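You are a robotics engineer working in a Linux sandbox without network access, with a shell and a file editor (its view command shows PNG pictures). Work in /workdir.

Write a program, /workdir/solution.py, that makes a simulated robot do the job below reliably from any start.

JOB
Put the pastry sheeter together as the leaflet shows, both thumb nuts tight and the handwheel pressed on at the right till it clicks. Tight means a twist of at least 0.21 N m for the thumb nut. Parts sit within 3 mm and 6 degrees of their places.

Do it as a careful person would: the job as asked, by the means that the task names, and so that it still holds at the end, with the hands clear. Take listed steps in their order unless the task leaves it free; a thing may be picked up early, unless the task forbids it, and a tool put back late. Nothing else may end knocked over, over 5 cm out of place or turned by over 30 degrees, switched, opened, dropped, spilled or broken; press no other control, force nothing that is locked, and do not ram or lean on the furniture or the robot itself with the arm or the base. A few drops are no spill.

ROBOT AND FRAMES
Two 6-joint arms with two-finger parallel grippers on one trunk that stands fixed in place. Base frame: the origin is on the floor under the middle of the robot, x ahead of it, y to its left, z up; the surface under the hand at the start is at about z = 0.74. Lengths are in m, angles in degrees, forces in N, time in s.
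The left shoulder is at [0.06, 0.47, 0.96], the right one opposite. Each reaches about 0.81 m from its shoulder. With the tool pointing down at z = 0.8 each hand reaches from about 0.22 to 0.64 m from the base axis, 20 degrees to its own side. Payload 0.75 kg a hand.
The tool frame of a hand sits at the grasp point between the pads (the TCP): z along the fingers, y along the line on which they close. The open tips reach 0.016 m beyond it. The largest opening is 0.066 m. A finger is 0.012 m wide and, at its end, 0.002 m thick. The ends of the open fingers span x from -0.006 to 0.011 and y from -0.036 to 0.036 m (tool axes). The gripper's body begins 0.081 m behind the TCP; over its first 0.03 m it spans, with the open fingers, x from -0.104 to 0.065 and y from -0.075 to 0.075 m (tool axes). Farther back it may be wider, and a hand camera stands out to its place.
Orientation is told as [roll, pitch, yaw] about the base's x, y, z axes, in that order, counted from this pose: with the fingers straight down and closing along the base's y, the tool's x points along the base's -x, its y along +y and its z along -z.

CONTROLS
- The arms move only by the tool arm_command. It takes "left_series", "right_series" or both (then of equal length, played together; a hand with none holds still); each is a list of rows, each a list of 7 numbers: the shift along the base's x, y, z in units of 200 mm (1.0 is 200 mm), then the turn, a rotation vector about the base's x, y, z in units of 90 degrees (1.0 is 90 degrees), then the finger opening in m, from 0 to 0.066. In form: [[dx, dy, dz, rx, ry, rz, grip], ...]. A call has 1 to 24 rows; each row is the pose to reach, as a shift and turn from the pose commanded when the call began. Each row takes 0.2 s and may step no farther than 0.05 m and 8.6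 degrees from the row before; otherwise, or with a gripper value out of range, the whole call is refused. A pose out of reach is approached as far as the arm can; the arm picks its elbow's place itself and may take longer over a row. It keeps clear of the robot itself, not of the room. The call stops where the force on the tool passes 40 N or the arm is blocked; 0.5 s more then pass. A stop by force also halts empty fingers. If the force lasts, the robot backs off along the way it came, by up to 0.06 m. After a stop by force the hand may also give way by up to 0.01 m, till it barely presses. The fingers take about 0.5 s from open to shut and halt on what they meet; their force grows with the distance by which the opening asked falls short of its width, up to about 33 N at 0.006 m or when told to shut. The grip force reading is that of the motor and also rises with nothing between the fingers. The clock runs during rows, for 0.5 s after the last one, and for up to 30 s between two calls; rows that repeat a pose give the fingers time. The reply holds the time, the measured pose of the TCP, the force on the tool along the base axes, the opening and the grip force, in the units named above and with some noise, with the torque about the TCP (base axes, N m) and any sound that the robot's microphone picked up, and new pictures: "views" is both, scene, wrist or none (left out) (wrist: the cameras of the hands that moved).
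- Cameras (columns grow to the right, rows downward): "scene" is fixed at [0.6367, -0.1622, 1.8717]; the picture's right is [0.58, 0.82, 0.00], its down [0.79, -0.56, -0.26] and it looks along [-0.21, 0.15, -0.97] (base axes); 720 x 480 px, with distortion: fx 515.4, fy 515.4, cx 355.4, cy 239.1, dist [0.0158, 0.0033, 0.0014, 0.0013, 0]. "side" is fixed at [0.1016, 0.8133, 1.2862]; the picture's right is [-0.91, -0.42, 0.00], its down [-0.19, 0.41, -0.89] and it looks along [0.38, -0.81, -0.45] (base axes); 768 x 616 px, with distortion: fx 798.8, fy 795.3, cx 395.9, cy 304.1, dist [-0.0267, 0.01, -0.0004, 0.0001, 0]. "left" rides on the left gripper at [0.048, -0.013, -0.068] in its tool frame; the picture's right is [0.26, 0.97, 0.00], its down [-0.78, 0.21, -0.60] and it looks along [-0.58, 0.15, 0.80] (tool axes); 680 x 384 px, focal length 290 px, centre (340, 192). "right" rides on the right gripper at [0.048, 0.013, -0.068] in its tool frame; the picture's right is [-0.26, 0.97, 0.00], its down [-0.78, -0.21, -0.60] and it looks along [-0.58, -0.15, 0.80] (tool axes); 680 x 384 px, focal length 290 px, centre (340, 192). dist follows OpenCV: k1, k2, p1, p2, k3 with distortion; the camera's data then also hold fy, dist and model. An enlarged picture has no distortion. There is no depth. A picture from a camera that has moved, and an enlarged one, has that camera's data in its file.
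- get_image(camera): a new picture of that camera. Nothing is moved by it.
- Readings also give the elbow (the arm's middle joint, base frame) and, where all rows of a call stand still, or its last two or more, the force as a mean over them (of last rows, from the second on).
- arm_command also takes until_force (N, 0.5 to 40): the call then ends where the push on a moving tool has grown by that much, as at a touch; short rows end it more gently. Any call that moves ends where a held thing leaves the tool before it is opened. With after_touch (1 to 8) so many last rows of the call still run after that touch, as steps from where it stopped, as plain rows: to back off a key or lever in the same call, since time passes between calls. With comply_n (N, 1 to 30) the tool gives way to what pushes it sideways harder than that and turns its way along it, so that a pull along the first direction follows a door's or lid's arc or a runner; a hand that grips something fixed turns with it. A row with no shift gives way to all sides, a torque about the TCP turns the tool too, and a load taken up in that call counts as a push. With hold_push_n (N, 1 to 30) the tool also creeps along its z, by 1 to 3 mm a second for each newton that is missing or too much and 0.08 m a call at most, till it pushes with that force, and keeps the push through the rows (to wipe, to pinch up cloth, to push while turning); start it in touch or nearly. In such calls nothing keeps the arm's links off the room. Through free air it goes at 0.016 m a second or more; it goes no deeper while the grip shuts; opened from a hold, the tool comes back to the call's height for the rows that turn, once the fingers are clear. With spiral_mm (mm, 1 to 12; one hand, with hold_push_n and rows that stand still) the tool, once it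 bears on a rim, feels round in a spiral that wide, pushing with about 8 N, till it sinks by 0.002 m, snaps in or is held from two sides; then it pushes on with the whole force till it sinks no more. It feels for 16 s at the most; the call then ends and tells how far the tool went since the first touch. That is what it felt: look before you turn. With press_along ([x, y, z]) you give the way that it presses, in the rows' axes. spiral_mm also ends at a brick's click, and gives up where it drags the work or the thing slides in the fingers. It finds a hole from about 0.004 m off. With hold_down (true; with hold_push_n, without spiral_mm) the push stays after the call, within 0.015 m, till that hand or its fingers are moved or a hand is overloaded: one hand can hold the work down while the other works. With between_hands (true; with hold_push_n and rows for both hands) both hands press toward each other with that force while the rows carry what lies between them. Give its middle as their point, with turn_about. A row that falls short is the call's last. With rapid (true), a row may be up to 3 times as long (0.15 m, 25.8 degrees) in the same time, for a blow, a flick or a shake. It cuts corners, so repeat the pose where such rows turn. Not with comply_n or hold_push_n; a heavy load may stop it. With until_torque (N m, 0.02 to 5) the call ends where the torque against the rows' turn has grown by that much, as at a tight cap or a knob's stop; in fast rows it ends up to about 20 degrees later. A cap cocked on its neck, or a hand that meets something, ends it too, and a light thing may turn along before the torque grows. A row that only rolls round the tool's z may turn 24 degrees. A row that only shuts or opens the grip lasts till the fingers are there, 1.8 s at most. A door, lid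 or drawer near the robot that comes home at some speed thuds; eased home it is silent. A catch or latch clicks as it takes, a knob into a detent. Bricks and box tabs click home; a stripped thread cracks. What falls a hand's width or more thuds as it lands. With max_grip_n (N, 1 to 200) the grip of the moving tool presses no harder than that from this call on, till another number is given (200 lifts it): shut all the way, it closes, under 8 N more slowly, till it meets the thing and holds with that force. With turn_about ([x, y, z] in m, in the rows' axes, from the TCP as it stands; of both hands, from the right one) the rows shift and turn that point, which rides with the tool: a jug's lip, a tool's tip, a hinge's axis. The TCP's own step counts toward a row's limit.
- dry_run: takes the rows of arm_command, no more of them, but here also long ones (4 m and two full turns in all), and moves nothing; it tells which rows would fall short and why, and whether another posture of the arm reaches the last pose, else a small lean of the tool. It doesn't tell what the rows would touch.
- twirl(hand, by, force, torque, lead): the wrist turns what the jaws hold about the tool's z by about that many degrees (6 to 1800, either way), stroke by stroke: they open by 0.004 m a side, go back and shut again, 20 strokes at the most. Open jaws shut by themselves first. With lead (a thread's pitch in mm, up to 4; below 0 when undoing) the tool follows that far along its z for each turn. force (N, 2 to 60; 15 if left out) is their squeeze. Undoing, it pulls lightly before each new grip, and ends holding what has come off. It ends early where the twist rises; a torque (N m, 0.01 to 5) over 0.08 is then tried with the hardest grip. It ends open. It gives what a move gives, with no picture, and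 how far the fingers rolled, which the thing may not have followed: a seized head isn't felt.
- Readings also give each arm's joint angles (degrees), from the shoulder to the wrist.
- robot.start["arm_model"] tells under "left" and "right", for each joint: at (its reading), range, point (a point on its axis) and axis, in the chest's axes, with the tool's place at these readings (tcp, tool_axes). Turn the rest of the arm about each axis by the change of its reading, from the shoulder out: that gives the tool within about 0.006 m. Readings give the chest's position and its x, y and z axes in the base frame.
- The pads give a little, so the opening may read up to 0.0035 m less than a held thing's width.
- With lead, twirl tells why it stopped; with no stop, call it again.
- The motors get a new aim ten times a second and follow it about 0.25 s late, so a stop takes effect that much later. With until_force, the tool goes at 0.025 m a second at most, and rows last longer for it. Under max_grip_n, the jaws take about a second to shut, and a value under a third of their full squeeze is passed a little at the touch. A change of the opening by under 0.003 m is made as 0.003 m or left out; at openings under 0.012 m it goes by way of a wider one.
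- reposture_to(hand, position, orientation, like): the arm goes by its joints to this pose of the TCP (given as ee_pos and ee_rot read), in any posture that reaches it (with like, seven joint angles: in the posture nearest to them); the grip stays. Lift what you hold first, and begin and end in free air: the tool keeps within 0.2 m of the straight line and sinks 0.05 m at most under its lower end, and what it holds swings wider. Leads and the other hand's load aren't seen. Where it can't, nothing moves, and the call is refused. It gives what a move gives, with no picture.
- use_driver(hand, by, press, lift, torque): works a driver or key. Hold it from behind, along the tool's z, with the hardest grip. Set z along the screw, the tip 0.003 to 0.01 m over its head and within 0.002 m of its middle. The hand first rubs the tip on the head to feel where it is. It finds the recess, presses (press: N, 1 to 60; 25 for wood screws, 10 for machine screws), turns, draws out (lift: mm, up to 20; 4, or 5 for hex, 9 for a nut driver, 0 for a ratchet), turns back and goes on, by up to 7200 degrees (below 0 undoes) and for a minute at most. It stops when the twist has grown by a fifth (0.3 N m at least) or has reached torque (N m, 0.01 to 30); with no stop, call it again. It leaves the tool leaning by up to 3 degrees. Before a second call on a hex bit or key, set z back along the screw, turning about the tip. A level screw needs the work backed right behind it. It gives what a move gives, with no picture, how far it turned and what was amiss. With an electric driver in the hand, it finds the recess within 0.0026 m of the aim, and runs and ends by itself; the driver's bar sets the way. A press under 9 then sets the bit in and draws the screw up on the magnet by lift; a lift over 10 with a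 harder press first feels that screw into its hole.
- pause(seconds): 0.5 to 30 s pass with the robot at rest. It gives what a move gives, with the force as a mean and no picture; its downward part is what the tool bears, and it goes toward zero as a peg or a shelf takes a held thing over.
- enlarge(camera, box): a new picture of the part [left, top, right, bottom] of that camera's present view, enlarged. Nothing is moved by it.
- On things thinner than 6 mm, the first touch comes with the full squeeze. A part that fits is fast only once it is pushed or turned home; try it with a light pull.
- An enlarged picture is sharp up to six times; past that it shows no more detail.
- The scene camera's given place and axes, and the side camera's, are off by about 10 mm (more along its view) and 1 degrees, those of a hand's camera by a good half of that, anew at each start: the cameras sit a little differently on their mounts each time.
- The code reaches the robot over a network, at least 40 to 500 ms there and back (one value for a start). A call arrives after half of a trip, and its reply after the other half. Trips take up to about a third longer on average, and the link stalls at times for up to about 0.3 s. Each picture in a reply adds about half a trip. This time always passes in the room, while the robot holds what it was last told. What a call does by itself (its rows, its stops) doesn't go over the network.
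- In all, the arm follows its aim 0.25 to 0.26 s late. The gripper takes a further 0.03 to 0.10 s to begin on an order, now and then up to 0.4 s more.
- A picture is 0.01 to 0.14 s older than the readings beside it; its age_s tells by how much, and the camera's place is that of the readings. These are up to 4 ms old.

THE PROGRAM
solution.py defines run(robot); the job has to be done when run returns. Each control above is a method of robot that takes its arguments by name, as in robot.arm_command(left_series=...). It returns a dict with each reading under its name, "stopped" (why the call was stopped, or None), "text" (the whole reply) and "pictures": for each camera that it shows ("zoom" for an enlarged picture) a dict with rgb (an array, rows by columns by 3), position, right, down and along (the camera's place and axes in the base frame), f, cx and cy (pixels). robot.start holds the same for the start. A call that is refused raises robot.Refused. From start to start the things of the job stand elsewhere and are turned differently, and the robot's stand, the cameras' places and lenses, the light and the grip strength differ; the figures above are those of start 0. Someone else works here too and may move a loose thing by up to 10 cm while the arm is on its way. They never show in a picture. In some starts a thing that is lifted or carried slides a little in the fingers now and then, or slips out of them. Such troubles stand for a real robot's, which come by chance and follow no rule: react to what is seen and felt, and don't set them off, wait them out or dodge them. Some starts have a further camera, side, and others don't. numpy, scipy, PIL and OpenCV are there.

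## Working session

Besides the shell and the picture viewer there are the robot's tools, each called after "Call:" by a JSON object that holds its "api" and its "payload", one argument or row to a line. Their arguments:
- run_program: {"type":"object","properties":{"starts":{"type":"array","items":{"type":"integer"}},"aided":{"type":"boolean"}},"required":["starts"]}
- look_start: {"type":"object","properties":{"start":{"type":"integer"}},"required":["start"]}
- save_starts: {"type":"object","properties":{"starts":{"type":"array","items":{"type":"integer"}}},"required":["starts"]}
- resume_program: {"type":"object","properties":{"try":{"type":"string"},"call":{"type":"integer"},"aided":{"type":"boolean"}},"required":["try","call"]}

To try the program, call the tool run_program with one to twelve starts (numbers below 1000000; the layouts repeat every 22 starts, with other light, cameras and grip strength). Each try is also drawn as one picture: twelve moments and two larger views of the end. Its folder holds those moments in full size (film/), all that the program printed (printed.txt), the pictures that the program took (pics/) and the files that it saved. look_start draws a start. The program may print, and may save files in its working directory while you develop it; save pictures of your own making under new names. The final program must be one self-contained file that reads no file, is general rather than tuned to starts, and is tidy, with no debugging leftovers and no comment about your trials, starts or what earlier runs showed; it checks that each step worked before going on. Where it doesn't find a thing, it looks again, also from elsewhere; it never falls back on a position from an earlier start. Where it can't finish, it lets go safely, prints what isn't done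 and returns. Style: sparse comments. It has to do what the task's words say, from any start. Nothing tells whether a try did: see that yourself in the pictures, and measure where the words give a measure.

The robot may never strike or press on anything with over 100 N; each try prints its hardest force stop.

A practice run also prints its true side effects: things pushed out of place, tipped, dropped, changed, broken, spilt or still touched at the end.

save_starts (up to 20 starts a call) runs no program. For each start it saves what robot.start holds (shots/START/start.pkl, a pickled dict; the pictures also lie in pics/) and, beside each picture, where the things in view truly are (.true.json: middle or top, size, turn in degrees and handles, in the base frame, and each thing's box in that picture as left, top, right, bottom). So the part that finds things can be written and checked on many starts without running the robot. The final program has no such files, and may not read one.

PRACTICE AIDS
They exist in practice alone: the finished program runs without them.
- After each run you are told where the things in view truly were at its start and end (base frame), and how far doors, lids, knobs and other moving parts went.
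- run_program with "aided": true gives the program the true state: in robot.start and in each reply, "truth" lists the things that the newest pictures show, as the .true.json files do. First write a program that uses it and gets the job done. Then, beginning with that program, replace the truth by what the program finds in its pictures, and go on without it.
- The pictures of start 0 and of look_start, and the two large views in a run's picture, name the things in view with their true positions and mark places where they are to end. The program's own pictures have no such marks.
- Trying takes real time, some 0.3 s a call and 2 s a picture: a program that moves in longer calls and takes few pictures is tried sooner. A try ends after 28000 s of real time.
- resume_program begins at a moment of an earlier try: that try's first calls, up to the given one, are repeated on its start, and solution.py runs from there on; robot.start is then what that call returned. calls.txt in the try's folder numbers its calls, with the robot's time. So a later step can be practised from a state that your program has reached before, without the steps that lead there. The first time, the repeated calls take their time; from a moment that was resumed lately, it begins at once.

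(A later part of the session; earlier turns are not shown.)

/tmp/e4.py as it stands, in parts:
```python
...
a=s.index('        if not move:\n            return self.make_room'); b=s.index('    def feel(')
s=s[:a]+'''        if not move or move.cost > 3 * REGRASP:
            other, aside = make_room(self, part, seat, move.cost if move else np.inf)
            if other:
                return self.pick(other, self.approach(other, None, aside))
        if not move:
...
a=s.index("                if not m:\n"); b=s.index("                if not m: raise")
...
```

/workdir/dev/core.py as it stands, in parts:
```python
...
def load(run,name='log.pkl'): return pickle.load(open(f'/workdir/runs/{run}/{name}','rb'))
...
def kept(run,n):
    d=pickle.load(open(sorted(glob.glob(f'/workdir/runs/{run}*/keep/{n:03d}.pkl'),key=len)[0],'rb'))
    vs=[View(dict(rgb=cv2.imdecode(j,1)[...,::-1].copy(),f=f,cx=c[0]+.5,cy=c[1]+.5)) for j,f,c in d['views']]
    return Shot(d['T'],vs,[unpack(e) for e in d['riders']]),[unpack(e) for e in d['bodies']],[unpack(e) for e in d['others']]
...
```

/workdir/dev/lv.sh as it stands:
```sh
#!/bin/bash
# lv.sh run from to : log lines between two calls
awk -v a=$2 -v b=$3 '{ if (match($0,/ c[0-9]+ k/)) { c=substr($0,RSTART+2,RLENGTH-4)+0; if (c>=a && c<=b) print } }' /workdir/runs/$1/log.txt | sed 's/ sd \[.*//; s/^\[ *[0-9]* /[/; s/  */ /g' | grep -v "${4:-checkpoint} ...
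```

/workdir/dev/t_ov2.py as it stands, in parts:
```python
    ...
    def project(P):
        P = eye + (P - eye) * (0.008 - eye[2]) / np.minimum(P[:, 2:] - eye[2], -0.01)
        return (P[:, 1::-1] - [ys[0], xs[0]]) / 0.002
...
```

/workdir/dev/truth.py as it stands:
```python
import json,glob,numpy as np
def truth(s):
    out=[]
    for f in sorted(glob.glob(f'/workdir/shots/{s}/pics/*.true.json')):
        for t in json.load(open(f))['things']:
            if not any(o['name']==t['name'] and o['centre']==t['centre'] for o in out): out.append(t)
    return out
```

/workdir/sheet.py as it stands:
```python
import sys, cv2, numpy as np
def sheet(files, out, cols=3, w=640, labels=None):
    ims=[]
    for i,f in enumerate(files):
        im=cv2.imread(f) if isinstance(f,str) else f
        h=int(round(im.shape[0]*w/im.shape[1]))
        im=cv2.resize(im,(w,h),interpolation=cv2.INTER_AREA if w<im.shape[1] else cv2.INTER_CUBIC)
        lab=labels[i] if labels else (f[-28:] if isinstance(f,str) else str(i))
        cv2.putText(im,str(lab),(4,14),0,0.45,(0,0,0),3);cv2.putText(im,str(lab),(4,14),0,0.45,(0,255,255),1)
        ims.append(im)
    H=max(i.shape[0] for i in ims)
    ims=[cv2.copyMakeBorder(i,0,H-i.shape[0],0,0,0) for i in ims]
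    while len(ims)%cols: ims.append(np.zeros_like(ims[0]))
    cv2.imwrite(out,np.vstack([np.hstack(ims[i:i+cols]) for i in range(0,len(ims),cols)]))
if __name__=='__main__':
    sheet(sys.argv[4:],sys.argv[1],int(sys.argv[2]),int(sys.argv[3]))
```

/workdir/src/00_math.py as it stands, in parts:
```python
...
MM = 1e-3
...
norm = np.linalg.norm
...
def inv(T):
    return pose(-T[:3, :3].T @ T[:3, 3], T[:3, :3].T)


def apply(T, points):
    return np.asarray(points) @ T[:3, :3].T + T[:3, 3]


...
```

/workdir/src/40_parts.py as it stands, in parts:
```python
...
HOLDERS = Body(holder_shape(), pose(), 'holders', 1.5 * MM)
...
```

```bash
cd /workdir; dev/lv.sh 043_start154 700 900 'checkpoint' 190
```

```text
[c737 k0] TEST take right 29 0.8688631209226461
[c740 k0] recheck handwheel 0.73 0.73 n 548 p=[-147.9 -190.7 38.4] r=[-0.2 0.5 0.1] by [-0.08 -0.76 0.07]
[c742 k1] at grasp [-1.55 -1.04 -0.35 -0.08 -0.17 -0.11]
[c743 k1] shut 13.6 of 14.0 force 32.8 [-2.18 -0.96 -1.35 -0.17 -0.08 0.04]
[c746 k1] feel 0.75 n 510 slip 1 [ 0.57 0.05 0.57 -0.52 0.23 -0.08] sway [0. 0. 0. 0. 0. 0.]
[c746 k2] TEST leave 0.521561102906883 p=[-147.6 -190. 38.2] r=[ 46.6 -0. 173.9] p=[-149.8 -190.3 81.5] r=[-179.3 0.2 0.5]
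[c750 k2] feel 0.84 n 509 slip 1 [-0.24 -0.02 -0.16 0.13 -0.1 -0.02] sway [0. 0. 0. 0. 0. 0.]
[c751 k3] above [-1.23 -0.19 18.59 0.17 0.06 0.04]
[c752 k3] peck [-0.37 -0.81 4.49 -0.25 0.23 -0.11]
[c753 k3] set down [-1.06 0.02 -0.01 0.03 0.12 -0.32]
[c756 k3] TEST take right 26 0.8157073157229218
[c760 k3] recheck handwheel 0.66 0.66 n 586 p=[-152.7 -190.9 37. ] r=[ 32.7 0.3 176.9] by [-4.03 -0.95 -1.23]
[c760 k4] plan handwheel: right g27 w14 cost 3.2 via 0 [0.0, 2.7] tilt [6, 60] open 27 rel 5 
[c764 k4] recheck handwheel 0.76 0.76 n 517 p=[-152.1 -190.6 37.8] r=[ 27.1 -0.1 177.7] by [0.63 0.35 0.81]
[c766 k5] at grasp [-0.7 0.38 0.78 -0.07 -0.21 0.16]
[c767 k5] shut 13.2 of 14.0 force 33.0 [-0.99 -0.18 0.09 -0.17 -0.12 0.16]
[c770 k5] feel 0.84 n 507 slip 1 [-0.52 -0.1 0.1 -0.01 -0.23 -0.16] sway [0. 0. 0. 0. 0. 0.]
[c770 k6] TEST leave 0.443502138789168 p=[-147.6 -190. 38.2] r=[ 46.6 -0. 173.9] p=[-139.5 -190.1 82.7] r=[178.4 0. -22.9]
[c773 k6] feel 0.80 n 503 slip 1 [ 0.19 0.01 0.01 -0.03 0.08 0.09] sway [0. 0. 0. 0. 0. 0.]
[c774 k7] above [-0.94 -0.35 20.3 -0.15 -0.13 0.11]
[c775 k7] above [-0.38 -1.06 18.85 0.05 0.07 0.16]
[c776 k7] above [-1.23 -0.51 18.65 -0.05 0.06 0.18]
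[c777 k7] peck [ 0.55 -0.35 5.89 0.03 -0.15 0.01]
[c778 k7] set down [-0.67 0.36 -0.29 0.31 -0.05 -0.18]
[c781 k7] TEST take right 27 0.9171119044340746
[c784 k7] recheck handwheel 0.76 0.76 n 533 p=[-152.3 -189.9 38.4] r=[ 36.5 -0.2 176. ] by [-3.97 -0.28 0.19]
[c784 k8] plan handwheel: right g27 w14 cost 3.2 via 0 [0.0, 2.7] tilt [8, 60] open 27 rel 5 
[c787 k8] recheck handwheel 0.78 0.78 n 521 p=[-152.1 -189.8 38.7] r=[ 32.8 -0.4 176.8] by [0.17 0.07 0.37]
[c790 k9] at grasp [ 0.92 0.48 0.14 0.11 -0.25 -0. ]
[c791 k9] shut 13.2 of 14.0 force 33.0 [ 0.72 -0.57 -0.95 -0.19 -0.06 0.03]
[c794 k9] feel 0.83 n 502 slip 1 [-0.22 -0.28 0.73 0.37 -0.12 -0.08] sway [0. 0. 0. 0. 0. 0.]
[c794 k10] TEST leave 0.3257770114109181 p=[-147.6 -190. 38.2] r=[0. 0. 0.] p=[-134. -190. 81.] r=[ -0.2 -164.8 -0.8]
[c798 k10] feel 0.79 n 497 slip 1 [ 0.19 -0.01 0.23 -0.09 0.08 0.06] sway [0. 0. 0. 0. 0. 0.]
[c799 k11] above [ 0.55 0.22 20.14 0.07 -0.18 -0.04]
[c800 k11] peck [ 4.07 2.58 16.81 0.76 -0.67 -0.12]
[c802 k11] above [-0.56 -1.3 19.76 -0.13 -0.09 -0.29]
[c803 k11] peck [ 0.22 2.71 15.92 0.84 -0.27 -0.36]
[c805 k11] above [ 0.91 -1.14 19.56 -0.12 -0.09 0.31]
[c807 k11] sight right wrong 0.6 score 0.00 n 0 [0. 0. 0. 0. 0. 0.]
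[c807 k12] feel 0.80 n 496 slip 1 [ 2.33 -0.71 -0.96 1.13 0.86 0.27] sway [0. 0. 0. 0. 0. 0.]
[c808 k13] peck [ 2.2 3.9 15.63 0.68 -0.08 -0.37]
[c810 k13] above [-0.97 -0.93 18.43 -0.1 -0. -0.07]
[c811 k13] peck [ 0.02 3.13 13.59 0.88 -0.18 -0.23]
[c813 k13] above [-1.08 -1.74 18.49 -0.29 -0.11 -0.03]
[c814 k13] above [ 0.34 -0.35 19.13 0.01 -0. 0.21]
[c815 k13] peck [ 1.1 1.35 13.55 0.69 0.01 0.02]
[c817 k13] above [ 0.2 -2.22 19.73 0.01 -0. 0.31]
[c818 k13] above [-0.64 -0.53 19.03 -0.1 -0. -0.17]
[c820 k13] sight right wrong 0.6 score 0.00 n 0 [0. 0. 0. 0. 0. 0.]
[c820 k14] feel 0.75 n 521 slip 1 [ 2.03 -0.97 -4.06 1.84 4.39 -0.09] sway [0. 0. 0. 0. 0. 0.]
[c820 k15] plan handwheel aside: right g210 w14 cost 15.6 via 1 [0.0, 0.0] tilt [14] open 27 rel 0 p=[-185. -141.2 37.9] r=[-13. 0. 0.]
[c823 k15] feel 0.75 n 517 slip 1 [ 0.06 -0.23 -0.06 0.51 0.02 0.2 ] sway [0. 0. 0. 0. 0. 0.]
[c826 k16] set down [ 0.76 1.26 0.03 0.33 -0.26 0.14]
[c830 k16] END cpu 12 rss 218
```

View /workdir/runs/043_start154/film.png

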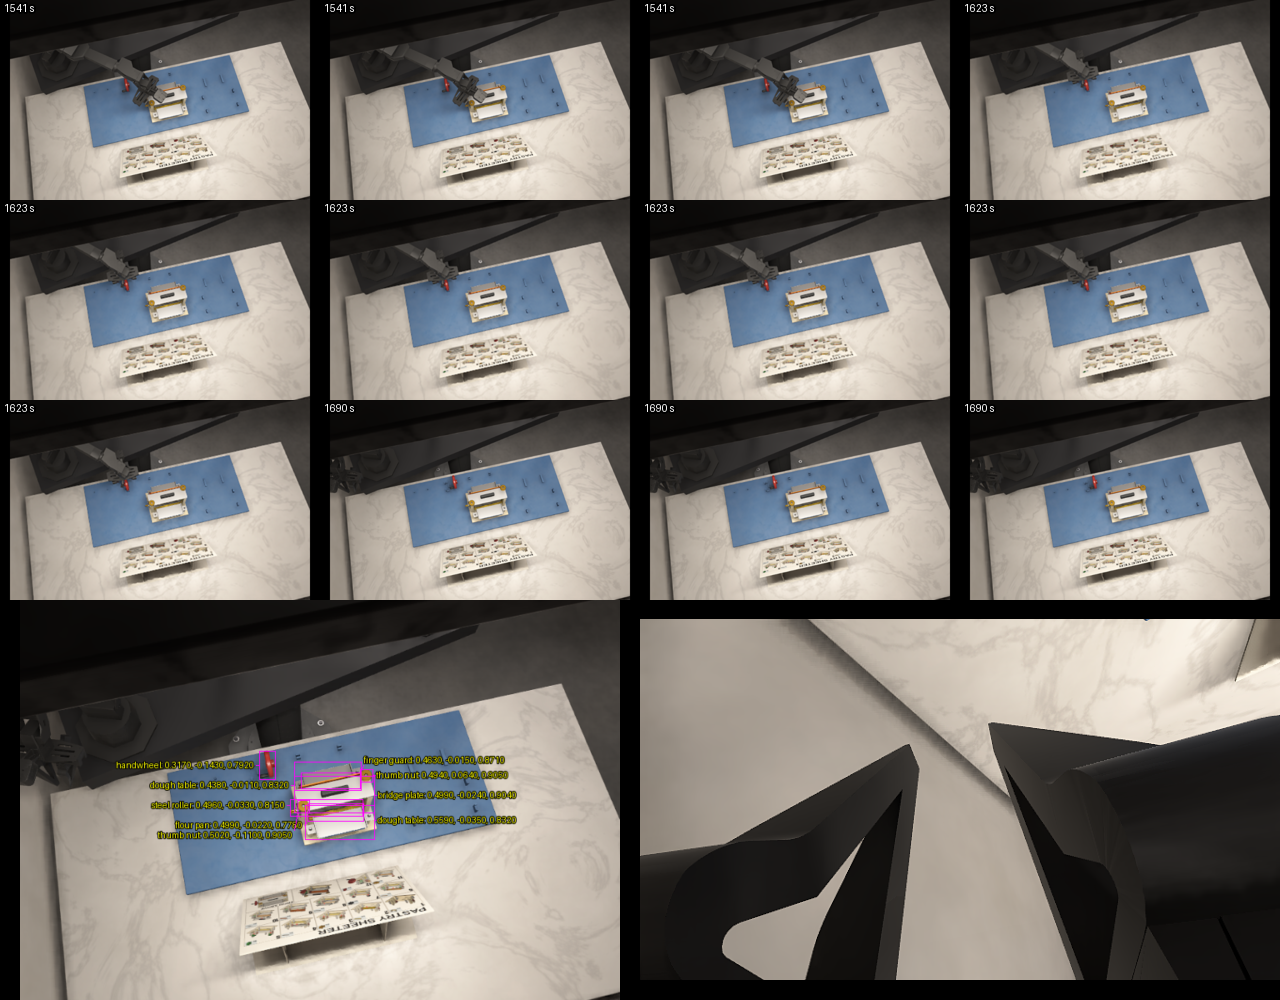

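```bash
cd /workdir; grep -h "plan handwheel\|plan finger guard" runs/03[2-9]_*/log.txt /dev/null | grep -c .; grep "plan handwheel\|plan finger guard" runs/03[2-9]_*/log.txt | grep -v "via 0" | sed 's/\[ *[0-9]* c/[c/; s/  */ /g' | cut -c1-200; cat dev/show.py; cd dev; python show.py 2 640 043_start154:1 043_start154:11 043_start154:13 043_start154:15
```

```text
341
runs/033_start101/log.txt:[c551 k223] plan finger guard: left g60 w45 cost 35.7 via 1 [5.2, 1.4, 0.2, 5.4] tilt [30, 30] open 58 rel 0 p=[ 75. 295. 1.6] r=[-90.7 52.4 90.7]
runs/033_start101/log.txt:[c551 k223] plan finger guard: left g60 w45 cost 35.7 via 1 [5.2, 1.4, 0.2, 5.4] tilt [30, 30] open 58 rel 0 p=[-185. 185. 1.6] r=[-127.3 -0. 127.3]
runs/033_start101/log.txt:[c772 k281] plan handwheel: right g97 w22 cost 22.2 via 1 [0.1, 2.4, 0.0, 3.6] tilt [17, 60] open 35 rel 0 p=[-147.6 -190. 38.2] r=[ 46.6 -0. 173.9]
runs/033_start101/log.txt:[c772 k281] plan handwheel: right g97 w22 cost 22.2 via 1 [0.1, 2.4, 0.0, 3.6] tilt [17, 60] open 35 rel 0 p=[-147.6 -190. 38.2] r=[ 46.6 -0. 173.9]
runs/033_start101/log.txt:[c783 k284] plan handwheel: right g210 w22 cost 13.6 via 1 [2.4, 0.0, 3.6] tilt [60] open 35 rel 0 p=[-147.6 -190. 38.2] r=[ 46.6 -0. 173.9]
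runs/033_start109/log.txt:[c795 k275] plan handwheel: right g97 w22 cost 22.8 via 1 [0.1, 0.9, 0.1, 5.7] tilt [18, 60] open 35 rel 0 p=[-147.6 -190. 38.2] r=[ 46.6 -0. 173.9]
runs/033_start109/log.txt:[c795 k275] plan handwheel: right g97 w22 cost 22.8 via 1 [0.1, 0.9, 0.1, 5.7] tilt [18, 60] open 35 rel 0 p=[-147.6 -190. 38.2] r=[ 46.6 -0. 173.9]
runs/033_start109/log.txt:[c804 k278] plan handwheel: right g210 w22 cost 14.2 via 1 [0.9, 0.1, 5.7] tilt [60] open 35 rel 0 p=[-147.6 -190. 38.2] r=[ 46.6 -0. 173.9]
runs/033_start90/log.txt:[c752 k364] plan handwheel: right g60 w22 cost 20.2 via 1 [0.0, 1.3, 0.0, 2.8] tilt [12, 60] open 35 rel 0 p=[-147.6 -190. 38.2] r=[-180. 0. 0.]
runs/033_start90/log.txt:[c761 k367] plan handwheel: right g210 w22 cost 11.6 via 1 [1.3, 0.0, 2.8] tilt [60] open 35 rel 0 p=[-147.6 -190. 38.2] r=[-180. 0. 0.]
runs/033_start93/log.txt:[c575 k250] plan finger guard: left g24 w3 cost 13.4 via 1 [0.3, 1.9, 0.2, 2.4] tilt [39, 45] open 16 rel 0 p=[-170. 0. 22.5] r=[ 0. 0. 180.]
runs/033_start93/log.txt:[c581 k251] plan finger guard: left g24 w3 cost 14.8 via 1 [1.7, 1.9, 0.2, 2.4] tilt [44, 45] open 16 rel 0 p=[-170. 0. 22.5] r=[ 0. 0. 180.]
runs/033_start93/log.txt:[c592 k255] plan finger guard: left g72 w3 cost 12.0 via 1 [1.6, 0.2, 2.4] tilt [44] open 16 rel 0 p=[-170. 0. 22.5] r=[ 0. 0. 180.]
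runs/033_start94/log.txt:[c885 k275] plan handwheel: right g209 w22 cost 21.5 via 1 [0.1, 1.4, 0.0, 3.9] tilt [23, 60] open 35 rel 0 p=[-147.6 -190. 38.2] r=[173.9 -0. 46.6]
runs/033_start94/log.txt:[c885 k275] plan handwheel: right g209 w22 cost 21.5 via 1 [0.1, 1.4, 0.0, 3.9] tilt [23, 60] open 35 rel 0 p=[-147.6 -190. 38.2] r=[173.9 -0. 46.6]
runs/033_start94/log.txt:[c895 k277] plan handwheel: right g125 w22 cost 21.7 via 1 [0.2, 1.4, 0.2, 3.9] tilt [21, 60] open 35 rel 0 p=[-147.6 -190. 38.2] r=[ 90. -0. 155.9]
runs/033_start94/log.txt:[c895 k277] plan handwheel: right g125 w22 cost 21.7 via 1 [0.2, 1.4, 0.2, 3.9] tilt [21, 60] open 35 rel 0 p=[-147.6 -190. 38.2] r=[ 90. -0. 155.9]
runs/033_start94/log.txt:[c907 k279] plan handwheel: right g69 w22 cost 21.8 via 1 [0.4, 1.4, 0.0, 3.9] tilt [33, 60] open 35 rel 0 p=[-147.6 -190. 38.2] r=[ 0. 0. 180.]
runs/033_start94/log.txt:[c907 k279] plan handwheel: right g69 w22 cost 21.8 via 1 [0.4, 1.4, 0.0, 3.9] tilt [33, 60] open 35 rel 0 p=[-147.6 -190. 38.2] r=[ 0. 0. 180.]
runs/033_start94/log.txt:[c916 k281] plan handwheel: right g153 w22 cost 22.4 via 1 [0.6, 1.4, 0.2, 3.9] tilt [17, 60] open 35 rel 0 p=[-147.6 -190. 38.2] r=[127.3 -0. 127.3]
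runs/033_start94/log.txt:[c916 k281] plan handwheel: right g153 w22 cost 22.4 via 1 [0.6, 1.4, 0.2, 3.9] tilt [17, 60] open 35 rel 0 p=[-147.6 -190. 38.2] r=[127.3 -0. 127.3]
runs/033_start94/log.txt:[c921 k282] plan handwheel: right g181 w22 cost 22.3 via 1 [0.7, 1.4, 0.0, 3.9] tilt [16, 60] open 35 rel 0 p=[-147.6 -190. 38.2] r=[155.9 -0. 90. ]
runs/033_start94/log.txt:[c930 k284] plan handwheel: right g153 w22 cost 23.5 via 1 [1.7, 1.4, 0.2, 3.9] tilt [17, 60] open 35 rel 0 p=[-147.6 -190. 38.2] r=[127.3 -0. 127.3]
runs/033_start94/log.txt:[c930 k284] plan handwheel: right g153 w22 cost 23.5 via 1 [1.7, 1.4, 0.2, 3.9] tilt [17, 60] open 35 rel 0 p=[-147.6 -190. 38.2] r=[127.3 -0. 127.3]
runs/033_start95/log.txt:[c883 k297] plan handwheel: right g97 w22 cost 23.8 via 1 [0.1, 3.0, 0.0, 4.7] tilt [21, 60] open 35 rel 0 p=[-147.6 -190. 38.2] r=[ 46.6 -0. 173.9]
runs/033_start95/log.txt:[c883 k297] plan handwheel: right g97 w22 cost 23.8 via 1 [0.1, 3.0, 0.0, 4.7] tilt [21, 60] open 35 rel 0 p=[-147.6 -190. 38.2] r=[ 46.6 -0. 173.9]
runs/033_start95/log.txt:[c892 k300] plan handwheel: right g210 w22 cost 15.0 via 1 [2.8, 0.0, 4.7] tilt [59] open 35 rel 0 p=[-147.6 -190. 38.2] r=[ 46.6 -0. 173.9]
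runs/033_start95/log.txt:[c948 k321] plan handwheel: right g153 w22 cost 27.9 via 1 [0.7, 2.9, 0.2, 0.2] tilt [57, 60] open 35 rel 0 p=[-147.6 -190. 38.2] r=[127.3 -0. 127.3]
runs/033_start95/log.txt:[c948 k321] plan handwheel: right g153 w22 cost 27.9 via 1 [0.7, 2.9, 0.2, 0.2] tilt [57, 60] open 35 rel 0 p=[-147.6 -190. 38.2] r=[127.3 -0. 127.3]
runs/033_start95/log.txt:[c971 k330] plan handwheel: right g153 w22 cost 27.8 via 1 [0.7, 2.9, 0.2, 0.2] tilt [57, 60] open 35 rel 0 p=[-147.6 -190. 38.2] r=[127.3 -0. 127.3]
runs/033_start95/log.txt:[c971 k330] plan handwheel: right g153 w22 cost 27.8 via 1 [0.7, 2.9, 0.2, 0.2] tilt [57, 60] open 35 rel 0 p=[-147.6 -190. 38.2] r=[127.3 -0. 127.3]
runs/033_start98/log.txt:[c568 k227] plan finger guard: right g60 w45 cost 32.6 via 1 [0.6, 1.4, 0.2, 6.5] tilt [42, 30] open 58 rel 0 p=[ 10. -345. 1.6] r=[-127.3 -0. 127.3]
runs/033_start98/log.txt:[c569 k228] plan finger guard: right g60 w45 cost 32.6 via 1 [0.6, 1.4, 0.2, 6.5] tilt [42, 30] open 58 rel 0 p=[ 10. -345. 1.6] r=[-127.3 -0. 127.3]
runs/033_start98/log.txt:[c569 k228] plan finger guard: right g60 w45 cost 32.6 via 1 [0.6, 1.4, 0.2, 6.5] tilt [42, 30] open 58 rel 0 p=[ 10. -345. 1.6] r=[-127.3 -0. 127.3]
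runs/033_start98/log.txt:[c594 k237] plan finger guard: left g46 w45 cost 32.8 via 1 [2.6, 1.4, 0.2, 5.3] tilt [57, 30] open 58 rel 0 p=[-185. 185. 1.6] r=[-127.3 -0. 127.3]
runs/033_start98/log.txt:[c823 k303] plan handwheel: right g209 w22 cost 21.2 via 1 [0.1, 1.0, 0.0, 4.0] tilt [18, 60] open 35 rel 0 p=[-147.6 -190. 38.2] r=[173.9 -0. 46.6]
runs/033_start98/log.txt:[c823 k303] plan handwheel: right g209 w22 cost 21.2 via 1 [0.1, 1.0, 0.0, 4.0] tilt [18, 60] open 35 rel 0 p=[-147.6 -190. 38.2] r=[173.9 -0. 46.6]
runs/033_start98/log.txt:[c833 k306] plan handwheel: right g210 w22 cost 12.6 via 1 [1.0, 0.0, 4.0] tilt [60] open 35 rel 0 p=[-147.6 -190. 38.2] r=[173.9 -0. 46.6]
# show.py cols width run:n[:view[:crop]] ...
from core import *
ims=[];lab=[]
for a in sys.argv[3:]:
    r=a.split(':'); sh,b,o=kept(r[0],int(r[1])); v=sh.views[int(r[2]) if len(r)>2 and r[2] else -1]
    ims.append(draw(sh,v,b,o+b,crop=int(r[3]) if len(r)>3 else None,gap=7,up=1.5)); lab.append(a)
sheet(ims,'/workdir/v/a.png',int(sys.argv[1]),int(sys.argv[2]),lab)
```

View /workdir/v/a.png

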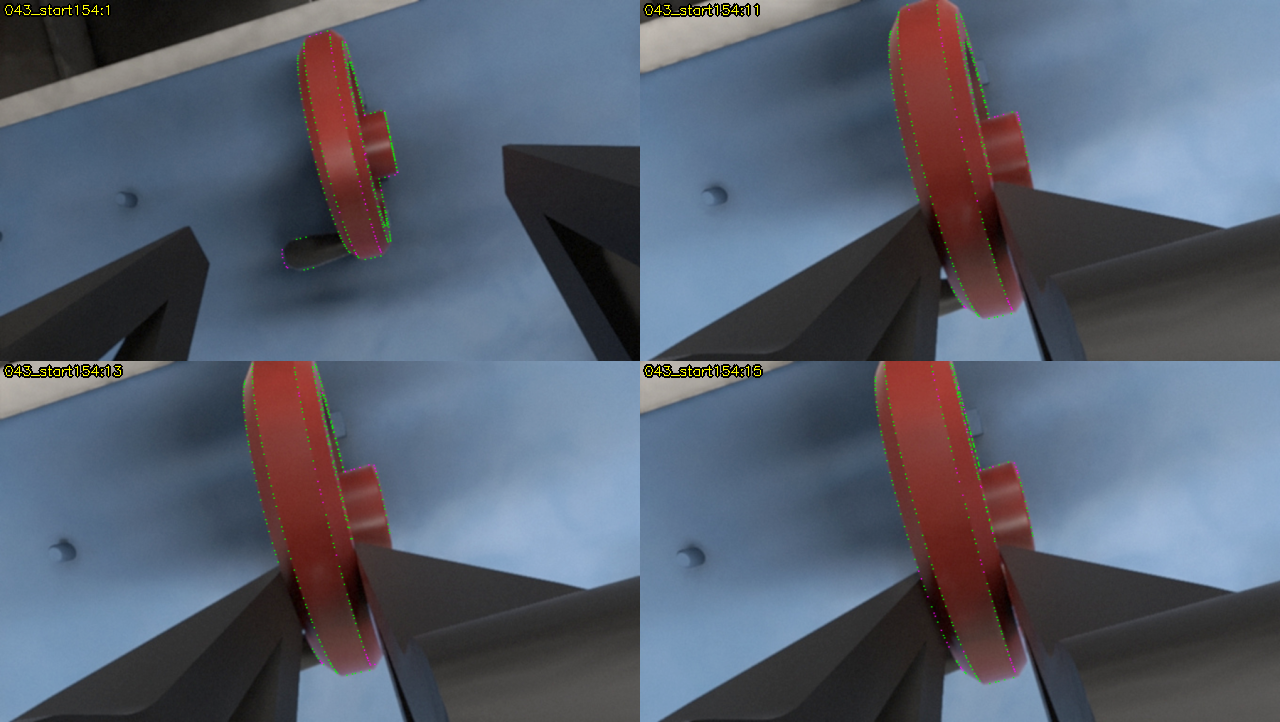

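```bash
cd /workdir; grep "plan handwheel\|plan finger guard" runs/03[4-9]_*/log.txt | grep -v "via 0" | sed 's/\[ *[0-9]* c/[c/; s/  */ /g' | cut -c1-130 | head -20; cat dev/core.py; ls runs/043_start154/pics | tail -30 | tr '\n' ' '; sed -n 1,60p src/20_vision.py
```

```text
import os,glob,sys,pickle,time,json
sys.path.insert(0,'/workdir'); sys.path.insert(0,'/workdir/dev')
for _f in sorted(glob.glob('/workdir/'+os.environ.get('SRC','src')+'/*.py')):
    exec(compile(open(_f).read(),_f,'exec'))
from sheet import sheet
np.set_printoptions(suppress=True,precision=2,linewidth=170)
def load(run,name='log.pkl'): return pickle.load(open(f'/workdir/runs/{run}/{name}','rb'))
def draw(shot,view,bodies,others=(),up=1,gap=3,gamma=0.8,crop=None,reach=0.6*MM):
    im=(255*(view.rgb[...,::-1]/255.)**gamma).astype(np.uint8)
    im=cv2.resize(im,None,fx=up,fy=up,interpolation=cv2.INTER_CUBIC)
    one=Shot(shot.T,[view],shot.riders); allp=[]
    for b in bodies:
        P,t=one.visible(view,b,others,gap)
        if not len(P): continue
        m=Matches(one,view,b,P,t,reach); s=m.support(); allp.append(m.uv)
        for (u,v),q in zip((m.uv+0.5)*up-0.5,s):
            cv2.circle(im,(int(round(u*16)),int(round(v*16))),int(8*up**.5),(0,255,0) if q>0.4 else (255,0,255),-1,cv2.LINE_AA,4)
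    if crop is not None and allp:
        p=np.vstack(allp)*up; lo=np.maximum(p.min(0)-crop,0).astype(int); hi=(p.max(0)+crop).astype(int)
        im=im[lo[1]:hi[1],lo[0]:hi[0]]
    return im
from truth import truth
def start(s): return pickle.load(open(f'/workdir/shots/{s}/start.pkl','rb'))
def true_world(things):
    g=[t for t in things if t['name']=='finger guard'][0]; R=turn(Z*(g['yaw']+90)*DEG)
    return pose(np.r_[g['centre'][:2],0.755]+R@X*0.170,R)
_K={}
def kinds():
    if not _K: _K.update(make_kinds())
    return _K
def unpack(e):
    name,T,margin,corners=e
    if corners is not None:
        s=Shape()
        for c in corners: s.solid(c/MM)
        return Body(s.done(),T,name,margin)
    if name in kinds(): return Part(kinds()[name],T)
    return {'frame':FRAME,'mat':MAT,'holders':HOLDERS,'leaflet':LEAFLET}[name]
def kept(run,n):
    d=pickle.load(open(sorted(glob.glob(f'/workdir/runs/{run}*/keep/{n:03d}.pkl'),key=len)[0],'rb'))
    vs=[View(dict(rgb=cv2.imdecode(j,1)[...,::-1].copy(),f=f,cx=c[0]+.5,cy=c[1]+.5)) for j,f,c in d['views']]
    return Shot(d['T'],vs,[unpack(e) for e in d['riders']]),[unpack(e) for e in d['bodies']],[unpack(e) for e in d['others']]
def loadall(p):
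    out=[]
    with open(p,'rb') as f:
        while True:
            try: out.append(pickle.load(f))
            except EOFError: return out
exec(open('/workdir/dev/harness.py').read())
class NoRobot: Refused=KeyError
def job_at(run,call): return restore(NoRobot(),run,call)
def cks(run): return sorted(int(f.split('ck_')[1][:-4]) for f in glob.glob(f'/workdir/runs/{run}/ck_*.pkl'))
def job_near(run,call): return job_at(run,max([c for c in cks(run) if c<=call] or cks(run)[:1]))
836_zoom.json 836_zoom.png 846_right.json 846_right.png 847_zoom.json 847_zoom.png 850_right.json 850_right.png 851_zoom.json 851_zoom.png 857_right.json 857_right.png 858_zoom.json 858_zoom.png 861_right.json 861_right.png 862_zoom.json 862_zoom.png 870_right.json 870_right.png 871_zoom.json 871_zoom.png 883_right.json 883_right.png 884_zoom.json 884_zoom.png 886_right.json 886_right.png 887_zoom.json 887_zoom.png # ---------------------------------------------------------------- pictures and edge fitting

class View:
    """One picture as a pinhole image."""

    def __init__(self, picture):
        self.rgb, self.f = picture['rgb'], float(picture['f'])
        self.c = np.array([picture['cx'], picture['cy']], float)
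        self.size = np.array(self.rgb.shape[1::-1])
        if picture.get('dist') is not None:
            lens = np.array([[self.f, 0, self.c[0]], [0, picture['fy'], self.c[1]], [0, 0, 1]])
            ideal = np.array([[self.f, 0, self.c[0]], [0, self.f, self.c[1]], [0, 0, 1]])
            self.rgb = cv2.undistort(self.rgb, lens, np.asarray(picture['dist'], float), None, ideal)
        self.c -= 0.5
        self._levels, self._closeness = [], {}

    def level(self, k):
        if not self._levels:
            lifted = (self.rgb.astype(np.float32) + 12) ** 0.55 * 12
            self._levels = [cv2.GaussianBlur(lifted, (0, 0), 0.7)]
        while len(self._levels) <= k:
            self._levels.append(cv2.pyrDown(self._levels[-1]))
        return self._levels[k]

    def project(self, C):
        return C[..., :2] / np.maximum(C[..., 2:], 1e-4) * self.f + self.c

    def rays(self, uv):
        uv = np.asarray(uv, float)
        return np.concatenate([(uv - self.c) / self.f, np.ones(uv.shape[:-1] + (1,))], -1)

    def contains(self, uv, border=3):
        return ((uv > border) & (uv < self.size - 1 - border)).all(-1)

    def closeness(self, k):
        """For eight directions, how near each pixel of pyramid level k is to such an edge."""
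        if k not in self._closeness:
            image = self.level(k)
            gx, gy = (cv2.Sobel(image, cv2.CV_32F, *d, scale=0.125) for d in ((1, 0), (0, 1)))
            xx, yy, xy = (gx * gx).sum(2), (gy * gy).sum(2), (gx * gy).sum(2)
            angle, size = 0.5 * np.arctan2(2 * xy, xx - yy), np.sqrt(xx + yy)
            dx, dy = ((size * trig(angle) * 50).astype(np.int16) for trig in (np.cos, np.sin))
            floor = max(2.2, 2.8 * np.median(size)) * 50
            edge = cv2.Canny(dx, dy, floor, 1.6 * floor, L2gradient=True) > 0
            maps = []
            for b in range(8):
                along = edge & (np.abs((angle - b * np.pi / 8 + np.pi / 2) % np.pi - np.pi / 2) < 0.33)
                gap = cv2.distanceTransform((~along).astype(np.uint8), cv2.DIST_L2, 3)
                maps.append(np.pad(1 / (1 + (np.minimum(gap, 50) / 1.8) ** 2), 1, constant_values=0.15))
            self._closeness[k] = np.array(maps, np.float32)
        return self._closeness[k]

    def agreement(self, uv, tangent, k):
        """Mean closeness to image edges over the last axis of points with these directions."""
        maps = self.closeness(k)
        b = np.round(np.arctan2(-tangent[..., 0], tangent[..., 1]) * 8 / np.pi).astype(int) % 8
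        at = np.clip(uv / 2 ** k + 1.5, 0, np.array(maps.shape[:0:-1]) - 1).astype(int)
        return maps[b, at[..., 1], at[..., 0]].mean(-1)

    def edges_near(self, uv, normal, reach):
```

```bash
cd /workdir/dev; cat > t_hold.py <<'E'
from core import *
c=np.array([-147.6,-190,8])*MM
found=[]
for f in sorted(glob.glob('/workdir/runs/04[13]_*/keep/*.pkl')+glob.glob('/workdir/runs/033_start9[045]/keep/*.pkl')):
    d=pickle.load(open(f,'rb'))
    if not any(b[0]=='handwheel' and norm(b[1][:3,3]-c)>0.06 for b in d['bodies']+d['others']): continue
    C=apply(inv(d['T']),c)
    if C[2]<0.05 or norm(C)>0.25: continue
    j,fo,cc=d['views'][0]; uv=C[:2]/C[2]*fo+cc
    if 60<uv[0]<620 and 50<uv[1]<230: found.append((norm(C),f))
found.sort(); print(len(found))
ims=[];lab=[]
for dist,f in found[:6]:
    run=f.split('/')[3]; n=int(f[-7:-4]); sh,b,o=kept(run,n); v=sh.views[0]
    uv=v.project(apply(inv(sh.T),c)); r=int(0.055/dist*v.f); up=4
    im=cv2.resize(v.rgb[...,::-1],None,fx=up,fy=up,interpolation=cv2.INTER_CUBIC).astype(np.float32)
    lo=np.maximum((uv-r)*up,0).astype(int); hi=((uv+r)*up).astype(int)
    sub=im[lo[1]:hi[1],lo[0]:hi[0]]; a,bb=np.percentile(sub,[2,99]); im=np.clip((im-a)/(bb-a)*255,0,255).astype(np.uint8)
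    for cs in HOLDERS.shape.corners:
        if norm(cs.mean(0)-c)<0.05:
            for p in cs:
                q=(v.project(apply(inv(sh.T),p))+.5)*up; cv2.circle(im,(int(q[0]),int(q[1])),3,(0,255,255) if p[2]>0.002 else (255,0,255),-1)
    ims.append(im[lo[1]:hi[1],lo[0]:hi[0]]); lab.append(f'{run}:{n}')
sheet(ims,'/workdir/v/a.png',3,500,lab)
E
python t_hold.py
```

```text
13
```

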